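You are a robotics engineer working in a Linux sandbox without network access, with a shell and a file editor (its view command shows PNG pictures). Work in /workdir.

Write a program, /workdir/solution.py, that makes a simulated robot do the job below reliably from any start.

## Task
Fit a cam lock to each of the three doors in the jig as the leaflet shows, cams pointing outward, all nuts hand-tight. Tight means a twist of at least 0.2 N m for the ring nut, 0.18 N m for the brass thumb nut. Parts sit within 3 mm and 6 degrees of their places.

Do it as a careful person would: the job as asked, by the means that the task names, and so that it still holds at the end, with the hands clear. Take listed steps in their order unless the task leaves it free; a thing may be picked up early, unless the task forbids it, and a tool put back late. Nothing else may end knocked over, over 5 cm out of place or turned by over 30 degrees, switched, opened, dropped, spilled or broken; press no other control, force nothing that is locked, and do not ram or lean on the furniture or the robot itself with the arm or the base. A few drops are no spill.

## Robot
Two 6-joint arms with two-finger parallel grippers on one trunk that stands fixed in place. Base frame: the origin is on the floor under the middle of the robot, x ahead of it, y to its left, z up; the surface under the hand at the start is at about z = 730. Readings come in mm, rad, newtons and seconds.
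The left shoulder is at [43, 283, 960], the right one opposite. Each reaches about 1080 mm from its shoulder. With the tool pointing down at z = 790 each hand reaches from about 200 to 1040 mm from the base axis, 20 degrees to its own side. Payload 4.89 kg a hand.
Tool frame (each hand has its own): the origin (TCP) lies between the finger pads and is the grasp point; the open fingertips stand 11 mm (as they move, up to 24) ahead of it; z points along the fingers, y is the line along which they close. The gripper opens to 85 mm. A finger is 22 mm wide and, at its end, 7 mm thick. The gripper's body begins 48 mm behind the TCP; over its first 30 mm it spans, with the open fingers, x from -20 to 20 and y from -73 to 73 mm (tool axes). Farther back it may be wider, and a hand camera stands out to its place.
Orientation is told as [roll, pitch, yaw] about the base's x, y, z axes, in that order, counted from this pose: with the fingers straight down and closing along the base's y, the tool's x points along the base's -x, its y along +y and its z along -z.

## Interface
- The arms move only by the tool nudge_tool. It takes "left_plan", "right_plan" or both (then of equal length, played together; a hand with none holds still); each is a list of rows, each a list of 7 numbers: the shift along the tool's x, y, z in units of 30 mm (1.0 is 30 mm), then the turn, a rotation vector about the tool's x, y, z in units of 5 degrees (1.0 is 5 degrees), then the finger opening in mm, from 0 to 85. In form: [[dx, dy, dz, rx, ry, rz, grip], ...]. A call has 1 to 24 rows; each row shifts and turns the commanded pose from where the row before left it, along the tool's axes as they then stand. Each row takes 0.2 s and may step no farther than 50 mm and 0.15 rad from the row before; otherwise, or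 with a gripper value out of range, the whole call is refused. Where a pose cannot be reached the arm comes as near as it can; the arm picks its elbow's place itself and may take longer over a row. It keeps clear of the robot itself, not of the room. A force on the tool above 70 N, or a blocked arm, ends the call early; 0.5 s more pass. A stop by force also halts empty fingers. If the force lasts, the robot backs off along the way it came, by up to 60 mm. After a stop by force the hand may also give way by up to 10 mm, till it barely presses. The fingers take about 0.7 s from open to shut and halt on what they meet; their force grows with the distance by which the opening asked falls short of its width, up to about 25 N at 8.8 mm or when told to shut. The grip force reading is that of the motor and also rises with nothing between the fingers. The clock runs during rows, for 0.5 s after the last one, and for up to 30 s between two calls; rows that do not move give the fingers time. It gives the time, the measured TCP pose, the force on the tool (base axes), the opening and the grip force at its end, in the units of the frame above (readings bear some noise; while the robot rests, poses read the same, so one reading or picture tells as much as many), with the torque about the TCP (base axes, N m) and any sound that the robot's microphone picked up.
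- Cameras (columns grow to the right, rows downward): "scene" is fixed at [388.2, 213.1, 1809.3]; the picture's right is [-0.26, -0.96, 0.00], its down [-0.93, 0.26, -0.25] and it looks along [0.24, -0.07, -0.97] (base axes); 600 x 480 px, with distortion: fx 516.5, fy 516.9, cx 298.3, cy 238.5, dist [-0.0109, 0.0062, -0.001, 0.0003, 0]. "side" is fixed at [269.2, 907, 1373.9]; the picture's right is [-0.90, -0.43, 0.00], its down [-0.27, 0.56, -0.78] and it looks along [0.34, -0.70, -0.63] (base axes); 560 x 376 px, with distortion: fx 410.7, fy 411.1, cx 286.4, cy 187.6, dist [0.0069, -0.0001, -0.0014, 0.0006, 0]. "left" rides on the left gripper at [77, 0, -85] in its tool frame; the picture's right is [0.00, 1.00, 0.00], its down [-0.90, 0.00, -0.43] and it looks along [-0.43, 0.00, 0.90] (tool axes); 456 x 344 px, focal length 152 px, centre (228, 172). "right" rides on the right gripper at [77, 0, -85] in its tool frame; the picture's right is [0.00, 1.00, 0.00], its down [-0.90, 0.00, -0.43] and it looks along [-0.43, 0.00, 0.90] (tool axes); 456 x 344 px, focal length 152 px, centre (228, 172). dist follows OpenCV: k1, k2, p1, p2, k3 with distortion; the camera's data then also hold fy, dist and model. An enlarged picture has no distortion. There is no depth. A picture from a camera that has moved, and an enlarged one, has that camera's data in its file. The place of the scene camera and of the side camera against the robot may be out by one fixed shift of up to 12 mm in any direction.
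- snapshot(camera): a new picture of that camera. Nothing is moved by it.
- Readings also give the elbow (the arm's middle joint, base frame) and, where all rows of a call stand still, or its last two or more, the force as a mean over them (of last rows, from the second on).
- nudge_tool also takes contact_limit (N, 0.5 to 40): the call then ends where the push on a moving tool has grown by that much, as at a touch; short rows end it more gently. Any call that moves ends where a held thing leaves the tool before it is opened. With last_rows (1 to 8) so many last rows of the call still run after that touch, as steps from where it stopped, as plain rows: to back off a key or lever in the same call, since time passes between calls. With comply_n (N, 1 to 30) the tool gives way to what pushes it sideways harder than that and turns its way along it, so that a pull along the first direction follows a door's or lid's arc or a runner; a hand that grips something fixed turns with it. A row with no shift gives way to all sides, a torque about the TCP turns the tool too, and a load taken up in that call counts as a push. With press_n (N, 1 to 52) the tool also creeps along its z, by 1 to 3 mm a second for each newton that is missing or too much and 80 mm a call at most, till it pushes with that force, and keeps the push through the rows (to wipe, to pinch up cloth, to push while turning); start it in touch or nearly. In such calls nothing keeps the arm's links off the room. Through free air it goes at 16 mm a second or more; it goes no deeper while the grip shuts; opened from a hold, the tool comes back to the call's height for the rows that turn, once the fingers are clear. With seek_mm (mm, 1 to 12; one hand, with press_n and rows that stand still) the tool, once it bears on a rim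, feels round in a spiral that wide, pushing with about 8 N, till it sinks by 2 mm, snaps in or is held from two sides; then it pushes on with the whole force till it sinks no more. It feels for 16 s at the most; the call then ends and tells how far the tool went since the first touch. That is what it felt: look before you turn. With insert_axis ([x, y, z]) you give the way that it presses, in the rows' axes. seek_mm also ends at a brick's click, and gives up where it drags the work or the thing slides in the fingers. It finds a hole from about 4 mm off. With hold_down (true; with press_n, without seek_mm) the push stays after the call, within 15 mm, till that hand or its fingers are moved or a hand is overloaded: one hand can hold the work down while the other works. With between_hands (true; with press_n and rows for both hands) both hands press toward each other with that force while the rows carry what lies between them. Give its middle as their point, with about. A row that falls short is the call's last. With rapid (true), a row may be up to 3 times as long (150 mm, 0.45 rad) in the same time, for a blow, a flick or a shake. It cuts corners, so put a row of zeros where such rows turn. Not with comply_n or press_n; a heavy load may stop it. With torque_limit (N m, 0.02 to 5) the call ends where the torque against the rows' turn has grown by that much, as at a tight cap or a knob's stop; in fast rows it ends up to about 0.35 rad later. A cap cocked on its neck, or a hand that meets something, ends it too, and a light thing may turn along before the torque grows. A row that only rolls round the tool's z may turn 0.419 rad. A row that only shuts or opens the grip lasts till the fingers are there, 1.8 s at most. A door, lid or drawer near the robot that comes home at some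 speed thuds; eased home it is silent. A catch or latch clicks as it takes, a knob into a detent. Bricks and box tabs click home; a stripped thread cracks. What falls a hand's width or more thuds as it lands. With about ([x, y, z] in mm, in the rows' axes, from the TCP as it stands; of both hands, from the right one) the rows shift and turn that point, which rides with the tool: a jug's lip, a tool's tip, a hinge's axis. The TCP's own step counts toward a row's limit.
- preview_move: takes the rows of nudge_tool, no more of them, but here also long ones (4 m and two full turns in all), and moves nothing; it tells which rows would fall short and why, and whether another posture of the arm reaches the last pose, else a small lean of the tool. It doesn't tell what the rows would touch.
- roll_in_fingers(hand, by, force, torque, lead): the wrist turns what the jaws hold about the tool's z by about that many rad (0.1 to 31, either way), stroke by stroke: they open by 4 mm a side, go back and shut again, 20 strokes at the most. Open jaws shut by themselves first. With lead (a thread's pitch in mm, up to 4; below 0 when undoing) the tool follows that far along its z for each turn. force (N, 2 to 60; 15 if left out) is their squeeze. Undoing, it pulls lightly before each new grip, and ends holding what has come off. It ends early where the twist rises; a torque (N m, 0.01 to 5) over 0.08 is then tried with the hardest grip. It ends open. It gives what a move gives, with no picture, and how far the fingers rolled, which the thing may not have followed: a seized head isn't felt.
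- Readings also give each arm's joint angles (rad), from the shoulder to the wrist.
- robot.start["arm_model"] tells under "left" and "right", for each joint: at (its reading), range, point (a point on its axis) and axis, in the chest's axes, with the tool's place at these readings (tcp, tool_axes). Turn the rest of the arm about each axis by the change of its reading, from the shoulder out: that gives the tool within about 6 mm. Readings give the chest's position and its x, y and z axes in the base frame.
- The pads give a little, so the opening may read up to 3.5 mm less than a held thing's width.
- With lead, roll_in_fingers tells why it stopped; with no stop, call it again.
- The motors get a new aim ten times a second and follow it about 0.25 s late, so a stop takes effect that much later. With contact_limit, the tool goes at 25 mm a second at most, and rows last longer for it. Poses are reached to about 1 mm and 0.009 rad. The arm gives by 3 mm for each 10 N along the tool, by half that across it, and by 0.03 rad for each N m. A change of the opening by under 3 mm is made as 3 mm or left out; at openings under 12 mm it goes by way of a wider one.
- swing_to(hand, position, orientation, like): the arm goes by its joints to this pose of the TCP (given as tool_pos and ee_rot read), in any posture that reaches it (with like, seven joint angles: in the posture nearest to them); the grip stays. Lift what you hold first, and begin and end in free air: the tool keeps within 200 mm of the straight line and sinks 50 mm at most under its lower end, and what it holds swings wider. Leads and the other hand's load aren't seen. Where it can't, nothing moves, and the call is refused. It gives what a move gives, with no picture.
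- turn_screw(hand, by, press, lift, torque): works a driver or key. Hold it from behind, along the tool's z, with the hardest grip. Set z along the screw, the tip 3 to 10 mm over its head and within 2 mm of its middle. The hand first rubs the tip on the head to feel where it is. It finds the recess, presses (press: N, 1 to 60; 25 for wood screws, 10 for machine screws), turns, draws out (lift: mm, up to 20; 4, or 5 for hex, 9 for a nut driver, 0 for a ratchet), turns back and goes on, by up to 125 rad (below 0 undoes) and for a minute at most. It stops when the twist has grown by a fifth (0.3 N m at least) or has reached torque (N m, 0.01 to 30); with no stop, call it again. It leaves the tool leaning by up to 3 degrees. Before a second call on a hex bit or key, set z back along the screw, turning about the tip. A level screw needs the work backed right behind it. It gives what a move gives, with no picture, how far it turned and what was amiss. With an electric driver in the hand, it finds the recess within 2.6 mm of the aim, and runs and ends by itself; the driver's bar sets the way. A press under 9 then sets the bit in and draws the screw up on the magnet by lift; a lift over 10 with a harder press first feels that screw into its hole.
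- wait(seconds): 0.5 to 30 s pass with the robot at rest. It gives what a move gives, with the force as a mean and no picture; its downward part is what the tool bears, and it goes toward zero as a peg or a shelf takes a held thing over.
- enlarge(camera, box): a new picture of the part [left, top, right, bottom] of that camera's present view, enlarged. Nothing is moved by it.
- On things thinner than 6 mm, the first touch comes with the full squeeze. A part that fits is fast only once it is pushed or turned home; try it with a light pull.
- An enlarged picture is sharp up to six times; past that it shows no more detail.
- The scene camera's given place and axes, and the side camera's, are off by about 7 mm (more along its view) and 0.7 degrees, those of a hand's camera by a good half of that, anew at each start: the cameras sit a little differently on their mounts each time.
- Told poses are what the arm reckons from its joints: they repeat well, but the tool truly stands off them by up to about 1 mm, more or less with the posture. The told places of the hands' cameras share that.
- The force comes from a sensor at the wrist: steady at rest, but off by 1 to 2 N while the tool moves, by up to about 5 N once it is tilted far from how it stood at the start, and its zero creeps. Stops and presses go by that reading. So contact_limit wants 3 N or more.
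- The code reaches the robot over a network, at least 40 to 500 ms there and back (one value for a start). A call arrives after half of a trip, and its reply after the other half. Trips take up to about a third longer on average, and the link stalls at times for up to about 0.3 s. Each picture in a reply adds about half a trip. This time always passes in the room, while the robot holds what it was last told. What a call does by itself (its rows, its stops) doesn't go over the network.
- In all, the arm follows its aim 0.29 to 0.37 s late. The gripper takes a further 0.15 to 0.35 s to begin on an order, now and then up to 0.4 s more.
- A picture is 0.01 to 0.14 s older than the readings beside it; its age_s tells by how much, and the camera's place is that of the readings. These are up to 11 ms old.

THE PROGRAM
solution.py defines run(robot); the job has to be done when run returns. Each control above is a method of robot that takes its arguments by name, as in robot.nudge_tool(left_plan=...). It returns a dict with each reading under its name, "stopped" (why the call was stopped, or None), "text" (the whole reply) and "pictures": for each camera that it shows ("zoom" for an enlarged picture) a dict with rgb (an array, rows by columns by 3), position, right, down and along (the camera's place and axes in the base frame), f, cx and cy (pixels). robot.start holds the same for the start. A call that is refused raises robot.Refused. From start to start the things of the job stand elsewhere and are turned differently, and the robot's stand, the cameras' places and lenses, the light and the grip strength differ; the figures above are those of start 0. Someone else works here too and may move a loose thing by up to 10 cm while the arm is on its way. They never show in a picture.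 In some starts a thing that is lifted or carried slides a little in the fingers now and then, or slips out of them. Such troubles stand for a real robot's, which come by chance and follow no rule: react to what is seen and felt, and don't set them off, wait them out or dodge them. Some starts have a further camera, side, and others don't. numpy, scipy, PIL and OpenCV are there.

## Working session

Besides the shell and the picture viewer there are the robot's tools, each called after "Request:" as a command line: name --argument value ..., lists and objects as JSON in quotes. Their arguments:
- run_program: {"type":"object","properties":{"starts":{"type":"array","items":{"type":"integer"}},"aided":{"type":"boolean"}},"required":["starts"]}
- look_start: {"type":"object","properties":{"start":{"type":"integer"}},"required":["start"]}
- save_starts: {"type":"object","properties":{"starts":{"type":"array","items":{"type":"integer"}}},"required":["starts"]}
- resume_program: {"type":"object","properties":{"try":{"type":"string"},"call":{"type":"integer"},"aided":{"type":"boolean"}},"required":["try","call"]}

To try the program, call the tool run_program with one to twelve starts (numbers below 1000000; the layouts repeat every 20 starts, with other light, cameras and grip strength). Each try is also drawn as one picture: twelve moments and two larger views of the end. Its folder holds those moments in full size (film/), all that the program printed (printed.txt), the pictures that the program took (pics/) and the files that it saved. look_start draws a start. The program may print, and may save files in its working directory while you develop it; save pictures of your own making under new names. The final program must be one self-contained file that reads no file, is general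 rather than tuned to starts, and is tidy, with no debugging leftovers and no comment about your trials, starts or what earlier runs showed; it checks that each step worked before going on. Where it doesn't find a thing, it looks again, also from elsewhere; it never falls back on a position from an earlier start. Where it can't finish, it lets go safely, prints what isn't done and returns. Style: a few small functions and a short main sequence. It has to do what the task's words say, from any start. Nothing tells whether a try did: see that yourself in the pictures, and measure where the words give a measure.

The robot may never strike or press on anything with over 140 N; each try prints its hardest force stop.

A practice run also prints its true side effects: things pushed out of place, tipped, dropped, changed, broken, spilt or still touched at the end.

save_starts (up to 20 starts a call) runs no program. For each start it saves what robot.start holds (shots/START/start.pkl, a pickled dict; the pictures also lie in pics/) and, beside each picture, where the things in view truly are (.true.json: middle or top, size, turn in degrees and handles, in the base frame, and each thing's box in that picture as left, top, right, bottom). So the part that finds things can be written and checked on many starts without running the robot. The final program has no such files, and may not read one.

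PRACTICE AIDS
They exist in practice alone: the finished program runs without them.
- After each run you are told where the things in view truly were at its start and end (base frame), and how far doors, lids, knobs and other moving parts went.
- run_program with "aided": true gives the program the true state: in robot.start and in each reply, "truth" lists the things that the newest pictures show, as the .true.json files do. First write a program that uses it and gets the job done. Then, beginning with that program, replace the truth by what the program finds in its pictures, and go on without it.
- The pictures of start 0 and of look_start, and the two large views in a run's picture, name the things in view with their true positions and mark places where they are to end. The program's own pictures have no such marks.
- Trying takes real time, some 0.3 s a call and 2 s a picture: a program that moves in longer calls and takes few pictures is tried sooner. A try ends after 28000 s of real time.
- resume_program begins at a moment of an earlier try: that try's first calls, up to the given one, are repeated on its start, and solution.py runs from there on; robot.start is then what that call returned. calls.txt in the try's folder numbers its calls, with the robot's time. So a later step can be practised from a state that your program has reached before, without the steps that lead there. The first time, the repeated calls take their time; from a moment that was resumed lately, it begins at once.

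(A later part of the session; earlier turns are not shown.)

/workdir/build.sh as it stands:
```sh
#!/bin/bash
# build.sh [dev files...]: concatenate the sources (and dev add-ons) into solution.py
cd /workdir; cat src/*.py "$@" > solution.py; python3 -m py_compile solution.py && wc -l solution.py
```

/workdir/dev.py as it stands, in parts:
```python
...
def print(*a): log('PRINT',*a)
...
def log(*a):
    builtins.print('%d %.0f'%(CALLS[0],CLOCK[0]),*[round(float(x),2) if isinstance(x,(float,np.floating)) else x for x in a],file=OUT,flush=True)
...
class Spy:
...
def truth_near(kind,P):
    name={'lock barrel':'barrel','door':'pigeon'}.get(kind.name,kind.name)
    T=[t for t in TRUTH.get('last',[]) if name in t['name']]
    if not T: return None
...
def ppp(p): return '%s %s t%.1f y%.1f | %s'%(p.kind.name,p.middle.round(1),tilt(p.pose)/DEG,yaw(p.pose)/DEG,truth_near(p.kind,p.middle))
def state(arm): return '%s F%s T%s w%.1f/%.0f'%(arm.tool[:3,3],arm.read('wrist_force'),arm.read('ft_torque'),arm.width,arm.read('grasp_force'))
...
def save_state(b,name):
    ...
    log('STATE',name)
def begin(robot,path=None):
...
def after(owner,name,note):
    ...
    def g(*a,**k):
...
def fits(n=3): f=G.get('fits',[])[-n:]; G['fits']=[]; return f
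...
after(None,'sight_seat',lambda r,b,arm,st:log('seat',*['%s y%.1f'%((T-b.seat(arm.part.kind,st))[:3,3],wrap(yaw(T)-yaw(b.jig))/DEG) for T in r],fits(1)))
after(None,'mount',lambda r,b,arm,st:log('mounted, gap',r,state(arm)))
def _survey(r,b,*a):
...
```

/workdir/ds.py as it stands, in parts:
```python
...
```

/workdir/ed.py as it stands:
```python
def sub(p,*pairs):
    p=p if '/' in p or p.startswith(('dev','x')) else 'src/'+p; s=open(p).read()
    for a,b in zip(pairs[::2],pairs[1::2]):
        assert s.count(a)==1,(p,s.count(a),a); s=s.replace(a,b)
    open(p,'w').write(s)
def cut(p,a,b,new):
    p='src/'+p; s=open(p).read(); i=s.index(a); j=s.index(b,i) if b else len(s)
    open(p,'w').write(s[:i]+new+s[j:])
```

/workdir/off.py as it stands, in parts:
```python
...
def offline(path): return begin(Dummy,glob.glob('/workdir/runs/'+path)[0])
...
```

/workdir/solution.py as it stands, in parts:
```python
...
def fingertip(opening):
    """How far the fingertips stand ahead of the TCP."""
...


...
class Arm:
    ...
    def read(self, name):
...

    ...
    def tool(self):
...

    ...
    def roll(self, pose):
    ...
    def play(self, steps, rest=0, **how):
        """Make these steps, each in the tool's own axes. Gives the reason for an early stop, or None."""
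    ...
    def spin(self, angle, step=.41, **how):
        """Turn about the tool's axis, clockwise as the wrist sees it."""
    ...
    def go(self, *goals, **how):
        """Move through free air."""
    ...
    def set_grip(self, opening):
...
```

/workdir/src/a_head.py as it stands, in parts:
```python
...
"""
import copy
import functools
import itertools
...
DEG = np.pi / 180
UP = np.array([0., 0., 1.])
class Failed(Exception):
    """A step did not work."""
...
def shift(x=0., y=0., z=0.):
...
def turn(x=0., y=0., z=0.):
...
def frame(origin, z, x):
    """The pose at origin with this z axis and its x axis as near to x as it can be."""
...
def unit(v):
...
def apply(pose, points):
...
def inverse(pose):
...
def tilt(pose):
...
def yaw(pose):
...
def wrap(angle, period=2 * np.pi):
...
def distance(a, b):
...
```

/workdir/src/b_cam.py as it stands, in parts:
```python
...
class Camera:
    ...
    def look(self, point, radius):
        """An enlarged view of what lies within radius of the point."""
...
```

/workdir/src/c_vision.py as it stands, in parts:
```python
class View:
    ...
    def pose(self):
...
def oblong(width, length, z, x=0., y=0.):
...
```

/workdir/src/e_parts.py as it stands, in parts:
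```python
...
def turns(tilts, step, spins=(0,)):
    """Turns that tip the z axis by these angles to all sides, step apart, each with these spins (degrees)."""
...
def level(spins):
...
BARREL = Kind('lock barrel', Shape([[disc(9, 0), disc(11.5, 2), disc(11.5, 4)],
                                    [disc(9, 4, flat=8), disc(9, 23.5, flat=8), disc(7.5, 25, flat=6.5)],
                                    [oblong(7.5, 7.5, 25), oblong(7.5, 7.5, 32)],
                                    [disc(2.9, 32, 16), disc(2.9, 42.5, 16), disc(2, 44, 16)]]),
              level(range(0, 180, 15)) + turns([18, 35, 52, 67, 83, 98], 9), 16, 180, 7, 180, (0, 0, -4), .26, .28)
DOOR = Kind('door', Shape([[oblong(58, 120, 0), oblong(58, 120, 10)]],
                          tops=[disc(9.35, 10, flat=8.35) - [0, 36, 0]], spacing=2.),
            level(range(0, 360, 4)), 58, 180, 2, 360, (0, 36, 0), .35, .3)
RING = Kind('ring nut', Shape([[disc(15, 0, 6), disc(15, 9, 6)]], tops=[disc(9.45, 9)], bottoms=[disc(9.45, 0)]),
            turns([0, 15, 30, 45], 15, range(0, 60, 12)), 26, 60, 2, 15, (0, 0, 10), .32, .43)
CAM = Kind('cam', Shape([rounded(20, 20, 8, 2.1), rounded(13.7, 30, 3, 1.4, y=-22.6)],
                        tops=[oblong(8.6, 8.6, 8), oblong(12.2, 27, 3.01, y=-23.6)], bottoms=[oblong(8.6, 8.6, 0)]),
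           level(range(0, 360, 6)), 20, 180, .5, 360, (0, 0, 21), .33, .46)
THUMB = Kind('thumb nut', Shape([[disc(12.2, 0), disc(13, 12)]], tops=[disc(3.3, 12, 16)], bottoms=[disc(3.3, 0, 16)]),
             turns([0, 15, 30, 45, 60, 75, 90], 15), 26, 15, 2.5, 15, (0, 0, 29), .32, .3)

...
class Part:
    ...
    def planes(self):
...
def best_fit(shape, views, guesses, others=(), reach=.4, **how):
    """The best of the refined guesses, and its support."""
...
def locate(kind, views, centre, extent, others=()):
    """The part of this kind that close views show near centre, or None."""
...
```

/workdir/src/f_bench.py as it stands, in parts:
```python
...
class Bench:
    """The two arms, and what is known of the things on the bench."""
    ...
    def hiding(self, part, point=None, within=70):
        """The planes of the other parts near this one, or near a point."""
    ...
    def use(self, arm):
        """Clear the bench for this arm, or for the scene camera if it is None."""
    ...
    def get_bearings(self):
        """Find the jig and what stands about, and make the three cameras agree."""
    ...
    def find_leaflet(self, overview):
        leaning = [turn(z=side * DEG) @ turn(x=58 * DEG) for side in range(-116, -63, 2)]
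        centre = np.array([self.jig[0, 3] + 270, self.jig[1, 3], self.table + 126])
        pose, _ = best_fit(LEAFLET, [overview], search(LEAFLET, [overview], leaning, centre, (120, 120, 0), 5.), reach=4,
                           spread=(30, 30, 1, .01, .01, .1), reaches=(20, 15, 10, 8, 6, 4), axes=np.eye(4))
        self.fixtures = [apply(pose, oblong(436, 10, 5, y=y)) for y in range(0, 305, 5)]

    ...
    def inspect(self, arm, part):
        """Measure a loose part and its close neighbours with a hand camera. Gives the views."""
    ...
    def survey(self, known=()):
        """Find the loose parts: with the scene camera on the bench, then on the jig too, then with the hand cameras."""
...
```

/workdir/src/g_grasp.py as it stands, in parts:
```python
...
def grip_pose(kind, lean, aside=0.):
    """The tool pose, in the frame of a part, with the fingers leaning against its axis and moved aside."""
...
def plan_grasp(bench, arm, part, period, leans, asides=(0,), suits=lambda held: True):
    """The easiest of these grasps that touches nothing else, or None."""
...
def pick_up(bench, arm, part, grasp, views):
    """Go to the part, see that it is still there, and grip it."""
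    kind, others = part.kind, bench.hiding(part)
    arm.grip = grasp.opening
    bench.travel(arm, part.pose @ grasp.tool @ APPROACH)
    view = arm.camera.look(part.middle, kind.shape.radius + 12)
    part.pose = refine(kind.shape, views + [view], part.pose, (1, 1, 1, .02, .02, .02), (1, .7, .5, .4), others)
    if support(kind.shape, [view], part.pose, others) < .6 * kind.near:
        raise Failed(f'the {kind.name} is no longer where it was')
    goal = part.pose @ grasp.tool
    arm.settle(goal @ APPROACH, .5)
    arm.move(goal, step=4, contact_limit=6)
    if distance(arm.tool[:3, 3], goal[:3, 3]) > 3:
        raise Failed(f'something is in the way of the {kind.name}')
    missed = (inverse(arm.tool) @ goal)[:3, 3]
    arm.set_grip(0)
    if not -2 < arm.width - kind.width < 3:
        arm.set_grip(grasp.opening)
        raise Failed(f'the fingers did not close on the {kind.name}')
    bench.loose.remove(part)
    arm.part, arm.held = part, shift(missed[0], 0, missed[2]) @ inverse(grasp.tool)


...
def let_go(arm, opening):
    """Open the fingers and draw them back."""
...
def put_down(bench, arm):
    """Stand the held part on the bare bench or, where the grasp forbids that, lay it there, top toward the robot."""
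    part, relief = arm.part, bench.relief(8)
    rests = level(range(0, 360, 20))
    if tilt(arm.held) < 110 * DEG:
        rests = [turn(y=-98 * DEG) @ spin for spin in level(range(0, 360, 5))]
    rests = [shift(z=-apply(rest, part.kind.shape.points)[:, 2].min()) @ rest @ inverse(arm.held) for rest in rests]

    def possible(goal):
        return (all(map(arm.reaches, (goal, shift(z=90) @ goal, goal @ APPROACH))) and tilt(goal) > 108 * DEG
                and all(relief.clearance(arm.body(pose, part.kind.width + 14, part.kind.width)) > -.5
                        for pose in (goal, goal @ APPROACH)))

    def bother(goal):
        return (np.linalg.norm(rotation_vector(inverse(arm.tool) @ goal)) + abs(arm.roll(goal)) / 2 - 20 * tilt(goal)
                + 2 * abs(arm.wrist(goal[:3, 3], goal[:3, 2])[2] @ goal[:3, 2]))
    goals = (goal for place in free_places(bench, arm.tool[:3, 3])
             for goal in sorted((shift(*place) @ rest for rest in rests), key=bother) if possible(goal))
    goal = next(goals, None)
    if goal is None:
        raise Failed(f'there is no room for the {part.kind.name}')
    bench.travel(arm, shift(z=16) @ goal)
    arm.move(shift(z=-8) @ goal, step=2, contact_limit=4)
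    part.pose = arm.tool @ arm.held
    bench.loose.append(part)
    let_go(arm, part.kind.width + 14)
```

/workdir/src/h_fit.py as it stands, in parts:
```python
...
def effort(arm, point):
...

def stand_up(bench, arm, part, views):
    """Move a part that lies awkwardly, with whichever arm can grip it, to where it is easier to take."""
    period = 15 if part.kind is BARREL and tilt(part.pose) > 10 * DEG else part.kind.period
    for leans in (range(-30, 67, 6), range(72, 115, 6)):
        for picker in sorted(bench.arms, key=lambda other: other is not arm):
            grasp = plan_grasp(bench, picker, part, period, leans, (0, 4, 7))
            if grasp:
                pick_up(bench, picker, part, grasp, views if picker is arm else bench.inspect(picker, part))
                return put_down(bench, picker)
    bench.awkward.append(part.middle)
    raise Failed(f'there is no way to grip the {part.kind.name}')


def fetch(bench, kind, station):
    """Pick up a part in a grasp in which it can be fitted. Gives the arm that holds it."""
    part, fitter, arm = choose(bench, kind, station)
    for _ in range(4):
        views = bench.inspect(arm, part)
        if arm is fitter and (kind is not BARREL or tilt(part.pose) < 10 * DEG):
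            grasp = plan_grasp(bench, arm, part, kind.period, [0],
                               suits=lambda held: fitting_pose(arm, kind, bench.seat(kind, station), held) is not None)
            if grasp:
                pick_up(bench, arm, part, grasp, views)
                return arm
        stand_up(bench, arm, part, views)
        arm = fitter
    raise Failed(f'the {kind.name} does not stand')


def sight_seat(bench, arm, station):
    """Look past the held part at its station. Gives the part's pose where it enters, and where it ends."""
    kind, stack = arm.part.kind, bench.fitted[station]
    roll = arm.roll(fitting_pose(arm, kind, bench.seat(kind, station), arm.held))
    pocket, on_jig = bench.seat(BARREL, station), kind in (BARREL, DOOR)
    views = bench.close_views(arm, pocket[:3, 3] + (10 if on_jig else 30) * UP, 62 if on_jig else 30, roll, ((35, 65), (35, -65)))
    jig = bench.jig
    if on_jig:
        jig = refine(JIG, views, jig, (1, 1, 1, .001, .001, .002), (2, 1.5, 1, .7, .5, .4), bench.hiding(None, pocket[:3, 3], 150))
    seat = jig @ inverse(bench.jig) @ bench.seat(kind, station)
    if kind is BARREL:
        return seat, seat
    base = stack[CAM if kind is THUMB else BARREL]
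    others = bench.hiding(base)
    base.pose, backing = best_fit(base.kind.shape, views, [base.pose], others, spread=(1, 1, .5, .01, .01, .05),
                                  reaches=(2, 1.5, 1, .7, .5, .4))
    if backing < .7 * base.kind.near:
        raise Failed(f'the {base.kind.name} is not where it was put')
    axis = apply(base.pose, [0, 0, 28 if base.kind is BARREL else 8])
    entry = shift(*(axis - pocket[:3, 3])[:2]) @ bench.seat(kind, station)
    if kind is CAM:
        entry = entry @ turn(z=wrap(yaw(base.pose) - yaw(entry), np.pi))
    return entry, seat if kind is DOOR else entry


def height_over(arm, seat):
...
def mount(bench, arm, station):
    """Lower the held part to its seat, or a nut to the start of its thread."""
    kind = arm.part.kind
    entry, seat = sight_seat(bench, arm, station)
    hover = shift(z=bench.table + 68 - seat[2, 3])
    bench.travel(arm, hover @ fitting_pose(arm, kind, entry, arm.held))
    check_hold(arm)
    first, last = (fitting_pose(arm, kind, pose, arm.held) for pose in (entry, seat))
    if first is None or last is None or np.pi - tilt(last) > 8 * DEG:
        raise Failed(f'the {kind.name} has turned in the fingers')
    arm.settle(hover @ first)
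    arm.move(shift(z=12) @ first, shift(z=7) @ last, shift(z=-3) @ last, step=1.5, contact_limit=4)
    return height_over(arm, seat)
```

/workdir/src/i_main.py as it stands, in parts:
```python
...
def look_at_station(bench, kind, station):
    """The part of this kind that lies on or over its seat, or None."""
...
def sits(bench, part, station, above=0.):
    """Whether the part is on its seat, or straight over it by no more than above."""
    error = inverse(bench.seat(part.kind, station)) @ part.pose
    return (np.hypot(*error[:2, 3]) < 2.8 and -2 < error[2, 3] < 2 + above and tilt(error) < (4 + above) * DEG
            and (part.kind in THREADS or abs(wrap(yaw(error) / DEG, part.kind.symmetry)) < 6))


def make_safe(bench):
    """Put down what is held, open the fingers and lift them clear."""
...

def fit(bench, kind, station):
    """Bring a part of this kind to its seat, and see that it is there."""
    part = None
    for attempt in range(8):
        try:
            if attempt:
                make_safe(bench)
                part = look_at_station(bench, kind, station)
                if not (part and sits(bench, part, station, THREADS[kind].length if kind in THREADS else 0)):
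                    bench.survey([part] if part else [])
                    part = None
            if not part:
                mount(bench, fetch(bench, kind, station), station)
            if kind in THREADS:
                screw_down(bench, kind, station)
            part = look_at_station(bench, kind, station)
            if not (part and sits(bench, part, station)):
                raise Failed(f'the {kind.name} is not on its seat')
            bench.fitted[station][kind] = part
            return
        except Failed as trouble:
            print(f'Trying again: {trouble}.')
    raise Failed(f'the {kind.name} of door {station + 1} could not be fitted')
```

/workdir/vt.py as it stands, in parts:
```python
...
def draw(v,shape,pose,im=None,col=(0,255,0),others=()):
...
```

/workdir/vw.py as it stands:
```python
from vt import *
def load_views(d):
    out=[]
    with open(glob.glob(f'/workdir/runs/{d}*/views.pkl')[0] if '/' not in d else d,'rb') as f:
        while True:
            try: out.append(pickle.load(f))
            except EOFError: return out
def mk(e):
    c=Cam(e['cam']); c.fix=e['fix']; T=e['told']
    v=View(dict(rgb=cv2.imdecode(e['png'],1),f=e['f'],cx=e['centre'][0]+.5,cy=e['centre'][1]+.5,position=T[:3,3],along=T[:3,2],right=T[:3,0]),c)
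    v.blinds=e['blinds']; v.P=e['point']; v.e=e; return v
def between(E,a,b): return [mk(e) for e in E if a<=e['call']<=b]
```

```bash
cd /workdir
cat > src/h_nuts.py <<'E'


# ---------------------------------------------------------------- nuts

@dataclass
class Thread:
    pitch: float
    length: float       # from where the nut takes to its seat
    torque: float       # to which it is tightened; the ring nut has to hold the barrel against the thumb nut's
    stiffness: float    # N m for each degree of tightening
    press: dict         # the push that keeps the barrel from turning with the nut


THREADS = {RING: Thread(1.5, 9, .42, .035, {'press_n': 15}), THUMB: Thread(1., 6, .26, .014, {})}
BARREL_LEAD = 3 * DEG       # tightening the nuts takes the barrel a little way clockwise


def twist(arm):
    return float(arm.read('ft_torque')[2])


def regrip(arm, kind, centre, roll):
    """Open the fingers, turn them by whole flats to just over this roll and shut them at centre. Gives the idle twist."""
    arm.set_grip(kind.width + 12)
    arm.spin((roll - arm.roll(arm.tool)) // -(kind.period * DEG) * -kind.period * DEG)
    arm.go(frame(centre, -UP, arm.tool[:3, 0]), rest=1)
    idle = twist(arm)
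    arm.set_grip(0)
    if not -3 < arm.width - kind.width < 4.5:
        raise Failed(f'the fingers did not close on the {kind.name}')
    return idle


def run_down(arm, kind, end):
    """Turn the gripped nut, stroke by stroke, till it meets its seat with the TCP at end."""
    thread = THREADS[kind]
    left = min(arm.tool[2, 3] - end[2], thread.length)
    for _ in range(11):
        before = arm.roll(arm.tool)
        stopped = arm.spin(160 * DEG - before, .23, press_n=4, torque_limit=.08)
        left -= thread.pitch * (arm.roll(arm.tool) - before) / (2 * np.pi)
        if stopped and left < 2:
            return
        regrip(arm, kind, end + max(left, 0) * UP, -165 * DEG)
    raise Failed(f'the {kind.name} does not take')


def barrel_error(bench, arm, station):
    """By how much the barrel in the gripped ring nut stands anticlockwise of its place."""
    seat, ring = (bench.seat(kind, station) for kind in (BARREL, RING))
    barrel = bench.fitted[station][BARREL]
    views = [arm.camera.look(apply(seat, 30 * UP), 20)]
    others = bench.hiding(barrel) + RING.shape.planes(frame(ring[:3, 3], UP, arm.tool[:3, 1]))
    guesses = [frame(barrel.pose[:3, 3], UP, seat[:3, 0]) @ spin for spin in level(range(-24, 25, 8))]
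    barrel.pose, _ = best_fit(BARREL.shape, views, guesses, others, spread=(1, 1, .3, .003, .003, .1),
                              reaches=(2, 1.5, 1, .7, .5, .4, .3))
    return wrap(yaw(barrel.pose) - yaw(seat), np.pi)


def straighten_barrel(bench, arm, station):
    """Loosen the gripped ring nut, which then takes the barrel along, and turn the barrel straight."""
    arm.spin(-28 * DEG, .1, rest=2)
    for _ in range(6):
        error = barrel_error(bench, arm, station) - BARREL_LEAD
        if abs(error) < 1 * DEG:
            break
        arm.spin(error, .1, rest=2)


def tighten(arm, kind, idle):
    """Tighten the gripped nut in small steps, to its torque or nearly so if the fingers begin to give."""
    thread = THREADS[kind]
    arm.play([], rest=3, **thread.press)
    for _ in range(22):
        share = (twist(arm) - idle) / thread.torque
        if share > (.8 if arm.width > kind.width + .7 else 1):
            return
        arm.spin(np.clip((1.05 - share) * thread.torque / thread.stiffness, 1.5, 7) * DEG, **thread.press)
    raise Failed(f'the {kind.name} does not get tight')


def screw_down(bench, arm, station):
    """Screw the gripped nut hand-tight, with the barrel straight."""
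    kind, arm.part = arm.part.kind, None
    end = np.r_[arm.tool[:2, 3], bench.seat(kind, station)[2, 3] + kind.tips + fingertip(kind.width)]
    run_down(arm, kind, end)
    for _ in range(4):
        idle = regrip(arm, kind, end, -70 * DEG)
        if kind is RING:
            straighten_barrel(bench, arm, station)
        tighten(arm, kind, idle)
        arm.set_grip(kind.width + 12)
        if kind is THUMB or abs(barrel_error(bench, arm, station) - DEG) < 3 * DEG:
            return
    raise Failed('the barrel does not stay straight')
E
python3 - <<'E'
from ed import *
sub('e_parts.py',"turns([0, 15, 30, 45, 60, 75, 90], 15), 26, 15, 2.5,","turns([0, 15, 30, 45, 60, 75, 90], 15), 26, 45, 2.5,")
sub('f_bench.py',"oblong(436, 10, 5, y=y)) for y in range(0, 305, 5)]","oblong(436, 4, 2, y=y)) for y in range(0, 303, 3)]")
sub('g_grasp.py',"if not -2 < arm.width - kind.width < 3:","if not -2.6 < arm.width - kind.width < 3:",
'''    """Stand the held part on the bare bench or, where the grasp forbids that, lay it there, top toward the robot."""''',
'''    """Stand the held part on the bare bench or, where the grasp forbids that, lay it there, foot away from the robot."""''',
'''        rests = [turn(y=-98 * DEG) @ spin for spin in level(range(0, 360, 5))]
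''','''        rests = [side @ turn(y=-98 * DEG) @ spin for side in level((-70, -35, 0, 35, 70)) for spin in level(range(0, 360, 6))]
''')
cut('h_fit.py','def stand_up','def fetch','''def stand_up(bench, arm, part, views):
    """Move a part that lies awkwardly, with whichever arm can grip it, to where it is easier to take."""
    period = 10 if part.kind is BARREL and tilt(part.pose) > 10 * DEG else 15 if part.kind is THUMB else part.kind.period
    for leans in (range(-30, 67, 6), [*range(72, 115, 6), *range(-114, -71, 6)]):
        for picker in sorted(bench.arms, key=lambda other: other is not arm):
            grasp = plan_grasp(bench, picker, part, period, leans, (0, 4, 7))
            if grasp and (picker is arm or effort(picker, part.middle) < 780):
                pick_up(bench, picker, part, grasp, views if picker is arm else bench.inspect(picker, part))
                return put_down(bench, picker)
    bench.awkward.append(part.middle)
    raise Failed(f'there is no way to grip the {part.kind.name}')


''')
sub('h_fit.py',"entry = entry @ turn(z=wrap(yaw(base.pose) - yaw(entry), np.pi))","entry = entry @ turn(z=wrap(yaw(base.pose) - yaw(entry), np.pi) / 2)",
'''    return height_over(arm, seat)
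''','''    leeway = 2.5 + (THREADS[kind].length if kind in THREADS else 0)
    if height_over(arm, seat) > leeway:
        arm.play([], rest=3, press_n=8, seek_mm=3)
    if abs(height_over(arm, seat)) > leeway:
        arm.go(hover @ last)
        raise Failed(f'the {kind.name} does not go home')
''')
cut('i_main.py','def fit(',None,'''def take_again(bench, part):
    """Grip a nut that is already on its thread."""
    arm = bench.working
    grasp = plan_grasp(bench, arm, part, part.kind.period, [0])
    if not grasp:
        raise Failed(f'there is no way to grip the {part.kind.name}')
    bench.loose.append(part)
    pick_up(bench, arm, part, grasp, [])


def fit(bench, kind, station):
    """Bring a part of this kind to its seat, and see that it is there."""
    part = None
    for attempt in range(8):
        try:
            if attempt:
                make_safe(bench)
                part = look_at_station(bench, kind, station)
                if not (part and sits(bench, part, station, THREADS[kind].length if kind in THREADS else 0)):
                    bench.survey([part] if part else [])
                    part = None
            if not part:
                mount(bench, fetch(bench, kind, station), station)
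            elif kind in THREADS:
                take_again(bench, part)
            if kind in THREADS:
                screw_down(bench, bench.working, station)
            let_go(bench.working, kind.width + 12)
            part = look_at_station(bench, kind, station)
            if not (part and sits(bench, part, station)):
                raise Failed(f'the {kind.name} is not on its seat')
            bench.fitted[station][kind] = part
            return
        except Failed as trouble:
            print(f'Trying again: {trouble}.')
    raise Failed(f'the {kind.name} of door {station + 1} could not be fitted')


def run(robot):
    bench, order = Bench(robot), (BARREL, DOOR, RING, CAM, THUMB)
    try:
        bench.get_bearings()
        stations = sorted(range(3), key=lambda station: -effort(bench.arms[0], bench.seat(BARREL, station)[:3, 3]))
        for kind, station in itertools.product(order, stations):
            fit(bench, kind, station)
        bench.use(None)
        print('All three locks are fitted.')
    except (Failed, robot.Refused) as trouble:
        print(f'Stopped: {trouble}. Not done:', ', '.join(
            f'{kind.name} {station + 1}' for kind in order for station in range(3) if kind not in bench.fitted[station]))
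        with contextlib.suppress(Failed, robot.Refused):
            make_safe(bench)
            bench.use(None)
''')
sub('a_head.py',"import copy\n","import contextlib\nimport copy\n")
sub('i_main.py',"and tilt(error) < (4 + above) * DEG\n","and tilt(error) < (12 if part.kind is CAM else 4 + above) * DEG\n")
E
cat off.py; ls runs/015_start70/*.pkl runs/015_start67/*.pkl; grep -n -E "plan|PRINT|STATE|=====" runs/015_start70/out.txt | cut -c1-150 | head -50
```

```text
from vw import *
import os
os.chdir('/workdir/tmp'); _p=print
exec(open('/workdir/dev.py').read().replace("def print(*a): log('PRINT',*a)","")); OUT=sys.stdout; os.chdir('/workdir')
class Dummy: start=None; Refused=Exception
def offline(path): return begin(Dummy,glob.glob('/workdir/runs/'+path)[0])
def relief_im(b,c,r=150,m=1):
    h=b.relief(m).heights; i,j=(c[:2]-Relief.CORNER).astype(int)
    return cv2.resize(cv2.applyColorMap(np.clip((h[i-r:i+r,j-r:j+r][::-1,::-1]-b.table)*3,0,255).astype(np.uint8),cv2.COLORMAP_TURBO)[...,::-1],None,fx=2,fy=2,interpolation=0)
runs/015_start67/state_126.pkl
runs/015_start67/state_46.pkl
runs/015_start67/state_80.pkl
runs/015_start67/views.pkl
runs/015_start70/state_140.pkl
runs/015_start70/state_341.pkl
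runs/015_start70/state_373.pkl
runs/015_start70/state_407.pkl
runs/015_start70/state_441.pkl
runs/015_start70/state_48.pkl
runs/015_start70/state_82.pkl
runs/015_start70/views.pkl
2:48 76 STATE bearings
3:48 76 ===== lock barrel 0
5:54 93 plan right open 28 lean 0 slant 0 roll 15 tip [0. 0. 7.]
12:82 140 STATE done
13:82 140 ===== lock barrel 1
15:88 149 plan right None
16:88 149 plan left None
17:88 149 plan right open 28 lean 102 slant 48 roll 80 tip [ 2.8  0.8 17.8]
22:102 180 plan right open 28 lean 66 slant 34 roll 22 tip [ 0.   0.  18.3]
27:116 210 plan right open 28 lean 0 slant 0 roll 34 tip [0. 0. 7.]
34:140 249 STATE done
35:140 249 ===== lock barrel 2
37:146 256 plan right None
38:146 256 plan left None
39:146 256 plan right None
40:146 256 plan left None
41:146 256 PRINT Trying again: there is no way to grip the lock barrel.
45:173 288 plan right None
46:173 288 plan left None
47:173 288 plan right None
48:173 288 plan left None
49:173 288 PRINT Trying again: there is no way to grip the lock barrel.
53:200 321 plan right None
54:200 321 plan left None
55:200 321 plan right None
56:200 321 plan left None
57:200 321 PRINT Trying again: there is no way to grip the lock barrel.
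61:227 354 plan right None
62:227 354 plan left None
63:227 354 plan right None
64:227 354 plan left None
65:227 354 PRINT Trying again: there is no way to grip the lock barrel.
69:254 387 plan right None
70:254 387 plan left None
71:254 387 plan right None
72:254 387 plan left None
73:254 387 PRINT Trying again: there is no way to grip the lock barrel.
77:281 420 plan right None
78:281 420 plan left None
79:281 420 plan right open 23 lean 96 slant 21 roll 102 tip [ 0.9  0.5 17.7]
84:299 454 plan right open 28 lean 66 slant 34 roll 21 tip [-0.9  0.  17.9]
89:317 489 plan right open 28 lean 0 slant 0 roll 31 tip [0. 0. 7.]
96:341 527 STATE done
97:341 527 ===== door 0
99:348 540 plan left open 70 lean 0 slant 1 roll 5 tip [0. 0. 3.]
106:373 579 STATE done
107:373 579 ===== door 1
109:379 585 plan left open 70 lean 0 slant 1 roll -3 tip [0. 0. 3.]
116:407 629 STATE done
117:407 629 ===== door 2
```

```bash
cd /workdir && ./build.sh && head -12 vt.py && cat > t12.py <<'E'
from off import *
import time
for run,st,c0,c1 in (('015_start67','126',127,134),('015_start70','140',141,146)):
    b=offline(f'{run}/state_{st}.pkl'); E=load_views(run)
    f=b.fixtures; n=61
    x=unit(f[0][1]-f[0][0]); y=unit(f[0][3]-f[0][0]); z=np.cross(x,y); pose=frame(f[0].mean(0)-5*z,z,x)
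    b.fixtures=[apply(pose, oblong(436, 4, 2, y=y)) for y in range(0, 303, 3)]+f[n:]
    part=[p for p in b.loose if p.kind is BARREL][0]
    V=[v for v in between(E,c0,c1) if v.e['by']=='close_views'][:3]
    part.pose=locate(BARREL,V,part.middle,(16,16,10)).pose
    print(ppp(part),part.pose[:3,2],[round(effort(a,part.middle)) for a in b.arms])
    for leans in (range(-30, 67, 6), [*range(72, 115, 6), *range(-114, -71, 6)]):
        for arm in b.arms:
            t=time.time(); g=plan_grasp(b,arm,part,10,leans,(0,4,7)); print('%.1fs'%(time.time()-t))
E
OMP_NUM_THREADS=1 python3 t12.py
```

```text
1321 solution.py
import sys,time,types,importlib
from ds import *
exec(''.join(open(f).read() for f in sorted(glob.glob('/workdir/src/*.py'))))
class Cam:
    def __init__(s,name): s.name,s.fix,s.arm=name,np.eye(4),None
    def told(s,p): return picture_pose(p)
class FakeArm:
    def __init__(s,e): s.tool,s.width=e['tool'],e['w']
    blinds=Arm.blinds
def views(L,tag,cams,name=None):
    out=[]
    for e in L:
126 0 locate lock barrel [ 867.8 -135.   738. ] t98.6 y103.0 | None []
lock barrel [ 867.8 -135.   738. ] t98.6 y103.0 | None [ 0.97  0.18 -0.15] [752, 876]
126 0 plan right None
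0.2s
126 0 plan left None
0.2s
126 0 plan right open 28 lean 96 slant 3 roll -0 tip [ 1.  -2.8 17.9]
0.4s
126 0 plan left open 28 lean 114 slant 17 roll -40 tip [ 0.5 -2.7 17. ]
0.3s
140 0 locate lock barrel [834.  -92.3 738.8] t98.4 y-9.0 | None []
lock barrel [834.  -92.3 738.8] t98.4 y-9.0 | None [-0.    0.99 -0.15] [736, 824]
140 0 plan right None
0.4s
140 0 plan left None
0.5s
140 0 plan right open 23 lean 90 slant 15 roll -75 tip [ 2.6  1.5 18. ]
0.6s
140 0 plan left open 23 lean 90 slant 15 roll 64 tip [ 2.6  1.5 18. ]
0.4s
```

```bash
cd /workdir && python3 - <<'E'
from ed import *
sub('dev.py',"after(None,'mount',lambda r,b,arm,st:log('mounted, gap',r,state(arm)))","after(None,'mount',lambda r,b,arm,st:log('mounted, gap',height_over(arm,b.seat(arm.part.kind,st)),state(arm)))")
E
cat > x4.py <<'E'
def stack(b,st,cam):
    T=b.robot.snapshot(camera=cam).get('truth') or []
    jig=[t for t in T if 'jig' in t['name']]; y0=jig[0]['yaw'] if jig else yaw(b.jig)/DEG
    P=b.seat(BARREL,st)[:3,3]
    T={t['name'].split()[-1] if 'nut' not in t['name'] else t['name'].split()[0]:t for t in T if distance(t['centre'][:2],P[:2])<45}
    return ' '.join('%s z%.0f y%.0f%s'%(k,t['centre'][2],wrap(t['yaw']-y0,180 if k=='barrel' else 360),' t%d'%t['tilt'] if t['tilt'] else '') for k,t in T.items() if k!='jig')
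def _spin(r,arm,angle,*a,**k):
    if arm.grip==0: log('spin %.0f'%(angle/DEG),'z%.1f'%arm.tool[2,3],'F',arm.read('wrist_force'),'T%.2f w%.1f'%(twist(arm),arm.width))
after(Arm,'spin',_spin)
after(None,'barrel_error',lambda r,b,arm,st:log('barrel err',r/DEG,fits(1),truth_near(BARREL,b.fitted[st][BARREL].middle),'jig %.1f'%(yaw(b.jig)/DEG)))
after(None,'tighten',lambda r,arm,kind,idle:log('TIGHT',kind.name,twist(arm)-idle,arm.width,arm.read('grasp_force')))
after(Bench,'get_bearings',lambda r,b:(G.__setitem__('bench',b),save_state(b,'bearings')))
_fit=fit
def fit(b,kind,st):
    log('=====',kind.name,st); _fit(b,kind,st); log('DONE',kind.name,st,stack(b,st,b.working.side)); save_state(b,'done')
_run=run
def run(robot):
    G['start']={k:v for k,v in robot.start.items() if k!='truth'}
    try:
        _run(Spy(robot))
        for st in range(3): log('END',st,stack(G['bench'],st,'scene'))
    except Exception: log(traceback.format_exc())
E
cat > rep.sh <<'E'
#!/bin/bash
# rep.sh RUN : the notable lines of each try
for d in /workdir/runs/$1*; do echo "== $(basename $d) $(tail -1 $d/calls.txt)"; grep -E "PRINT|FAILED|Error|Trace|NONE|END|survey.*(missing \[.+\] |bad \[.+\])|leant|reach|left the tool|thud|crack|blocked|force|seek" $d/out.txt | cut -c1-${2:-190}; done
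E
cat > x5.py <<'E'
def run(robot):
    b=begin(robot,'/workdir/runs/019_start66/state_456.pkl')
    try:
        arm=b.working; screw_down(b,arm,1); let_go(arm,38); log(stack(b,1,arm.side))
        b.fitted[1][THUMB]=look_at_station(b,THUMB,1)
        for kind in (RING,CAM): fit(b,kind,2)
    except Exception: log(traceback.format_exc())
E
./build.sh dev.py x4.py x5.py
```

```text
1423 solution.py
```

Request:
resume_program --try "019_start66" --call 456 --aided true

```text
start 66: the program ran to its end; ended at 1384 s after 163 calls; force stops 0; side effects: lock cam1 is still touched; picture: runs/021_start66/film.png
truly, at the start (base frame, mm): door jig middle [565.0, 201.0, 742.0], turned 166.0 degrees; lock barrel middle [508.0, -62.0, 760.0], turned 113.0 degrees; red pigeonhole door middle [622.0, 498.0, 752.0], turned -81.0 degrees; lock cam middle [646.0, -68.0, 749.0], turned -90.0 degrees; lock barrel middle [528.0, 13.0, 739.0], turned 176.0 degrees; yellow pigeonhole door middle [636.0, 411.0, 752.0], turned -81.0 degrees; lock cam middle [646.0, -130.0, 749.0], turned -90.0 degrees; lock barrel middle [768.0, -178.0, 738.0], turned -5.0 degrees; blue pigeonhole door middle [607.0, 584.0, 752.0], turned -81.0 degrees; lock cam middle [646.0, -192.0, 749.0], turned -90.0 degrees; ring nut middle [577.0, -68.0, 742.0], turned -90.0 degrees; brass thumb nut middle [504.0, -14.0, 736.0], turned 52.0 degrees; ring nut middle [577.0, -130.0, 742.0], turned -90.0 degrees; brass thumb nut middle [520.0, -116.0, 744.0], turned 84.0 degrees; ring nut middle [675.0, -228.0, 742.0], turned -89.0 degrees; brass thumb nut middle [582.0, -236.0, 741.0], turned -103.0 degrees
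truly, at the end (base frame, mm): door jig middle [565.0, 201.0, 742.0], turned 166.0 degrees; lock barrel middle [671.0, 212.0, 768.0], turned 164.0 degrees; red pigeonhole door middle [661.0, 177.0, 756.0], turned 166.0 degrees; lock cam middle [579.0, 250.0, 775.0], turned 164.0 degrees; yellow pigeonhole door middle [565.0, 202.0, 756.0], turned 165.0 degrees; lock cam middle [480.0, 273.0, 799.0], turned 166.0 degrees; lock barrel middle [477.0, 261.0, 768.0], turned -13.0 degrees; blue pigeonhole door middle [467.0, 226.0, 756.0], turned 166.0 degrees; lock cam middle [646.0, -192.0, 749.0], turned -90.0 degrees; ring nut middle [575.0, 236.0, 765.0], turned -50.0 degrees; brass thumb nut middle [575.0, 236.0, 785.0], turned 177.0 degrees; ring nut middle [477.0, 261.0, 765.0], turned 13.0 degrees; brass thumb nut middle [520.0, -116.0, 744.0], turned 84.0 degrees; ring nut middle [675.0, -228.0, 742.0], turned -89.0 degrees; brass thumb nut middle [582.0, -236.0, 741.0], turned -103.0 degrees; door rest middle [622.0, 498.0, 738.0], turned -81.0 degrees
```

```bash
cd /workdir; cut -c1-170 runs/021_start66/out.txt
```

```text
457 1005 spin 211 z811.8 F [-0.1  0.1  3.2] T0.02 w26.0
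462 1022 spin 315 z810.1 F [-0.3  1.1  5.8] T0.02 w26.0
467 1041 spin 315 z809.6 F [-0.7  0.4  4.7] T0.02 w26.0
472 1059 spin 315 z808.0 F [-0.4  1.   2.5] T0.01 w26.0
477 1078 spin 315 z807.1 F [-0.3  1.2  3. ] T0.01 w26.0
482 1097 spin 315 z806.4 F [0.4 0.9 2.5] T0.01 w26.0
487 1114 spin 315 z805.5 F [ 1.4 -1.2  5.1] T0.01 w26.0
492 1126   > nudge_tool {'press_n': 4, 'torque_limit': 0.08} ['stopped in row 5 (left hand): the torque grew by the amount asked; the commanded pose is now the measured o
492 1126 spin 315 z805.6 F [ 0.5 -0.3  0.3] T-0.08 w25.5
498 1135 spin 7 z805.8 F [ 0.9  0.  -0.8] T-0.03 w25.2
499 1136 spin 7 z805.6 F [ 0.7  0.2 -0.9] T0.08 w24.4
500 1137 spin 7 z805.7 F [1.1 0.2 0.5] T0.14 w24.4
501 1138 spin 7 z805.6 F [-0.1  0.  -0.2] T0.24 w24.4
502 1140 spin 2 z805.6 F [ 0.3  0.3 -0.3] T0.26 w24.4
502 1140 TIGHT thumb nut 0.27 24.4 28.5
506 1145 cam z775 y-2 door z756 y-1 ring z765 y144 brass z785 y11
512 1152 locate thumb nut [574.6 236.  786. ] t0.3 y0.3 | true d[ 0.4 -0.  -1. ] y177.0 t0 [0.6]
512 1152 ===== ring nut 2
518 1161 locate ring nut [ 576.8 -130.   743.3] t0.8 y30.0 | true d[ 0.2 -0.  -1.3] y-90.0 t0 [0.72]
518 1161 plan left open 38 lean 0 slant 1 roll 23 tip [0. 0. 2.]
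522 1170 picked [ 576.8 -129.7  764.9] F[ 0.3  0.2 -0.1] T[-0.02  0.03 -0.01] w26.0/28
526 1177 seat [-0.28  0.61  0.  ] y0.0 [-0.28  0.61  0.  ] y0.0 [0.53]
528 1180 hold [-0.24  0.11 -0.2 ] [ 0.01  0.23 -0.  ] [0.6, 0.6] w 26.0
533 1192   > nudge_tool {'contact_limit': 4} ['stopped in row 21 (left hand): CONTACT']
533 1192 mounted, gap 9.92 [476.5 261.3 795.7] F[0.3 0.1 1. ] T[-0.01  0.01 -0.01] w26.0/29
534 1197 spin 210 z795.0 F [-0.6  0.7  3.7] T0.01 w26.0
539 1212 spin 300 z792.6 F [-0.4 -0.4  3.7] T0.01 w26.0
544 1226 spin 300 z791.4 F [0.1 0.7 3.2] T0.01 w26.0
549 1241 spin 300 z790.0 F [0.2 0.8 2.9] T0.00 w26.0
554 1256 spin 300 z788.5 F [0.  0.4 3.2] T0.01 w26.0
559 1270 spin 300 z787.4 F [-0.5 -0.2  3.2] T0.00 w26.0
564 1285 spin 300 z786.3 F [ 0.1 -0.7  3.7] T0.01 w26.0
569 1298   > nudge_tool {'press_n': 4, 'torque_limit': 0.08} ['stopped in row 15 (left hand): the torque grew by the amount asked; the commanded pose is now the measured 
569 1298 spin 300 z785.4 F [-1.3  1.5  0.5] T-0.31 w26.0
574 1307 spin -28 z785.5 F [ 0.   0.2 -0.4] T-0.02 w26.0
575 1307 barrel err 0.99 [0.57] true d[ 0.5 -0.4 -0.7] y-14.0 t0 jig 165.7
576 1310 spin -2 z785.5 F [-0.1  0.3 -0.2] T-0.02 w26.0
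577 1310 barrel err 2.19 [0.56] true d[ 0.3 -0.5 -0.7] y-12.0 t0 jig 165.7
579 1313 spin 7 z785.3 F [-2.6  0.4 13.8] T0.04 w26.0
580 1314 spin 7 z785.1 F [-2.7  0.9 15.9] T0.16 w26.0
581 1315 spin 7 z785.4 F [-1.8 -0.1 13.4] T0.33 w26.0
582 1316 spin 3 z785.3 F [ 0.   1.2 14.9] T0.43 w26.5
582 1316 TIGHT ring nut 0.45 26.5 28.9
584 1319 barrel err -0.03 [0.58] true d[ 0.1 -0.2 -0.8] y-14.0 t0 jig 165.7
592 1330 locate ring nut [477.8 261.  765.3] t0.8 y12.6 | true d[ 0.2 -0.  -0.3] y13.0 t0 [0.77]
593 1330 DONE ring nut 2 barrel z768 y0 door z756 y-1 ring z765 y-153
593 1330 STATE done
593 1330 ===== cam 2
599 1339 locate cam [ 646.  -129.9  750. ] t0.6 y-90.0 | true d[ 0.  -0.1 -1. ] y-90.0 t0 [0.59]
599 1339 plan left open 32 lean 0 slant 1 roll -33 tip [0.  0.  0.5]
606 1353 picked [ 659.8 -130.5  771.1] F[ 0.9 -0.2  0.3] T[ 0.04  0.11 -0.01] w20.0/29
610 1360 seat [0.74 0.05 0.  ] y0.1 [0.74 0.05 0.  ] y0.1 [0.56]
612 1363 hold [ 1.81  0.17 -2.23] [-0.    0.95  0.01] [0.43, 0.52] w 20.0
617 1374   > nudge_tool {'contact_limit': 4} ['stopped in row 16 (left hand): CONTACT']
618 1383   > nudge_tool {'press_n': 8, 'seek_mm': 3} ['the left tool went since the first touch: [-2.3, 2.3, -4.6]', 'stopped in row 3 (left hand): it sank and bears agai
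619 1384 PRINT Trying again: the cam does not go home.
619 1384 PRINT Trying again: there is no room for the cam.
619 1384 PRINT Trying again: there is no room for the cam.
619 1384 PRINT Trying again: there is no room for the cam.
619 1384 PRINT Trying again: there is no room for the cam.
619 1384 PRINT Trying again: there is no room for the cam.
619 1384 PRINT Trying again: there is no room for the cam.
619 1384 PRINT Trying again: there is no room for the cam.
619 1384 Traceback (most recent call last):
  File "solution.py", line 1422, in run
    for kind in (RING,CAM): fit(b,kind,2)
                            ~~~^^^^^^^^^^
  File "solution.py", line 1409, in fit
    log('=====',kind.name,st); _fit(b,kind,st); log('DONE',kind.name,st,stack(b,st,b.working.side)); save_state(b,'done')
                               ~~~~^^^^^^^^^^^
  File "solution.py", line 1304, in fit
    raise Failed(f'the {kind.name} of door {station + 1} could not be fitted')
<run_path>.Failed: the cam of door 3 could not be fitted
```

```bash
cd /workdir && sed -n '12,60p' vt.py; grep -h " hold " runs/01[3-5]*/out.txt | cut -c1-110 | head -50
```

```text
    for e in L:
        if e['tag']==tag and (name is None or e['cam']==name):
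            c=cams[e['cam']]; c.arm=FakeArm(e) if e['tool'] is not None else None
            v=View(e['pic'],c); v.P=e['P']; out.append(v)
    return out
def draw(v,shape,pose,im=None,col=(0,255,0),others=()):
    im=v.rgb.copy() if im is None else im
    m=v.match(shape,inverse(v.pose)@pose,.4,others)
    for u,s in zip(v.project(apply(pose,m.points)),m.support):
        cv2.circle(im,(int(u[0]*16),int(u[1]*16)),12,col if s>.3 else (255,0,0),-1,cv2.LINE_AA,4)
    return im
FIX=pickle.load(open('/workdir/tmp/fix.pkl','rb'))
def setup(s):
    L=load(s); cams={n:Cam(n) for n in('scene','left','right')}
    for n in cams: cams[n].fix=FIX[s][n]
    return L,cams,FIX[s]['J']
69 134 hold [-0.17 -0.02 -0.16] [ 0.01  0.12 -0.  ] [0.47, 0.47] w 16.1
117 228 hold [-0.1   0.17 -0.11] [ 0.01  0.04 -0.  ] [0.53, 0.53] w 16.1
182 361 hold [-0.18  0.26 -0.16] [0.01 0.05 0.  ] [0.44, 0.45] w 16.1
218 430 hold [0.17 0.29 0.03] [-0.01 -0.25 -0.03] [0.61, 0.62] w 58.0
248 484 hold [0.21 0.32 0.58] [ 0.   -0.17  0.16] [0.62, 0.62] w 58.0
64 110 hold [0.26 0.1  0.18] [-0.02 -0.12  0.  ] [0.48, 0.49] w 16.1
66 129 hold [-0.11 -0.18 -0.14] [ 0.   -0.02 -0.  ] [0.48, 0.49] w 16.1
118 231 hold [-3.32 -0.07  1.29] [ 0.01 -0.54  0.  ] [0.25, 0.47] w 16.1
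182 364 hold [-0.07  0.27 -0.11] [0.02 0.34 0.  ] [0.45, 0.45] w 16.1
218 433 hold [-0.    0.13 -0.07] [-0.02 -0.1   0.16] [0.59, 0.6] w 58.0
249 489 hold [0.15 0.16 0.36] [-0.01 -0.57  0.06] [0.62, 0.62] w 58.0
279 544 hold [0.54 0.14 0.2 ] [-0.03 -0.03  0.03] [0.66, 0.66] w 58.0
66 120 hold [ 0.19 -0.11  0.1 ] [-0.   -0.12 -0.  ] [0.46, 0.46] w 16.0
112 202 hold [ 0.26 -0.26  0.08] [-0.01  0.38 -0.  ] [0.47, 0.47] w 16.0
68 114 hold [0.26 0.23 0.11] [0.01 0.13 0.  ] [0.47, 0.48] w 16.1
126 225 hold [0.11 0.18 0.04] [0.01 0.24 0.  ] [0.47, 0.47] w 16.1
327 503 hold [-0.06  0.3  -0.11] [0.02 0.1  0.  ] [0.44, 0.44] w 16.1
359 556 hold [0.3  0.14 0.11] [0.   0.01 0.14] [0.49, 0.5] w 58.0
393 605 hold [0.12 0.1  0.4 ] [ 0.01 -0.15  0.19] [0.5, 0.5] w 58.0
427 657 hold [-0.13  0.24  0.43] [-0.   -0.15 -0.01] [0.57, 0.58] w 58.0
```

```bash
cd /workdir && cat > t13.py <<'E'
from off import *
ims=[]
for run,call in (('021_start66',612),('019_start66',392)):
    v=[mk(e) for e in load_views(run) if e['call']==call][0]; tool=v.e['tool']
    exp=tool@inverse(grip_pose(CAM,0)); 
    best=max([exp,exp@turn(z=np.pi)],key=lambda p:-distance(apply(p,CAM.shape.middle),v.P))
    p1,s1=best_fit(CAM.shape,[v],[best],spread=(.5,.3,.5,.003,.02,.003),reaches=(1,.7,.5,.4),axes=tool)
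    p2,s2=best_fit(CAM.shape,[v],[shift(*tool[:3,:3]@[2,0,-2])@best],spread=(3,.3,3,.003,.15,.003),reaches=(2,1,.7,.4),axes=tool)
    print(s1,s2,(inverse(tool)@p1)[:3,3],(inverse(tool)@p2)[:3,3])
    ims.append(np.hstack([v.rgb,draw(v,CAM.shape,p1),draw(v,CAM.shape,p2)]))
cv2.imwrite('tmp/m.png',cv2.resize(np.vstack(ims),None,fx=1.4,fy=1.4)[...,::-1])
E
OMP_NUM_THREADS=1 python3 t13.py
```

```text
0.43239563577258183 0.51865603243827 [ 0.1   0.15 25.02] [ 2.02  0.15 22.72]
0.4980008397188228 0.5543170978601802 [ 0.05  0.22 24.85] [ 1.85  0.06 22.6 ]
```

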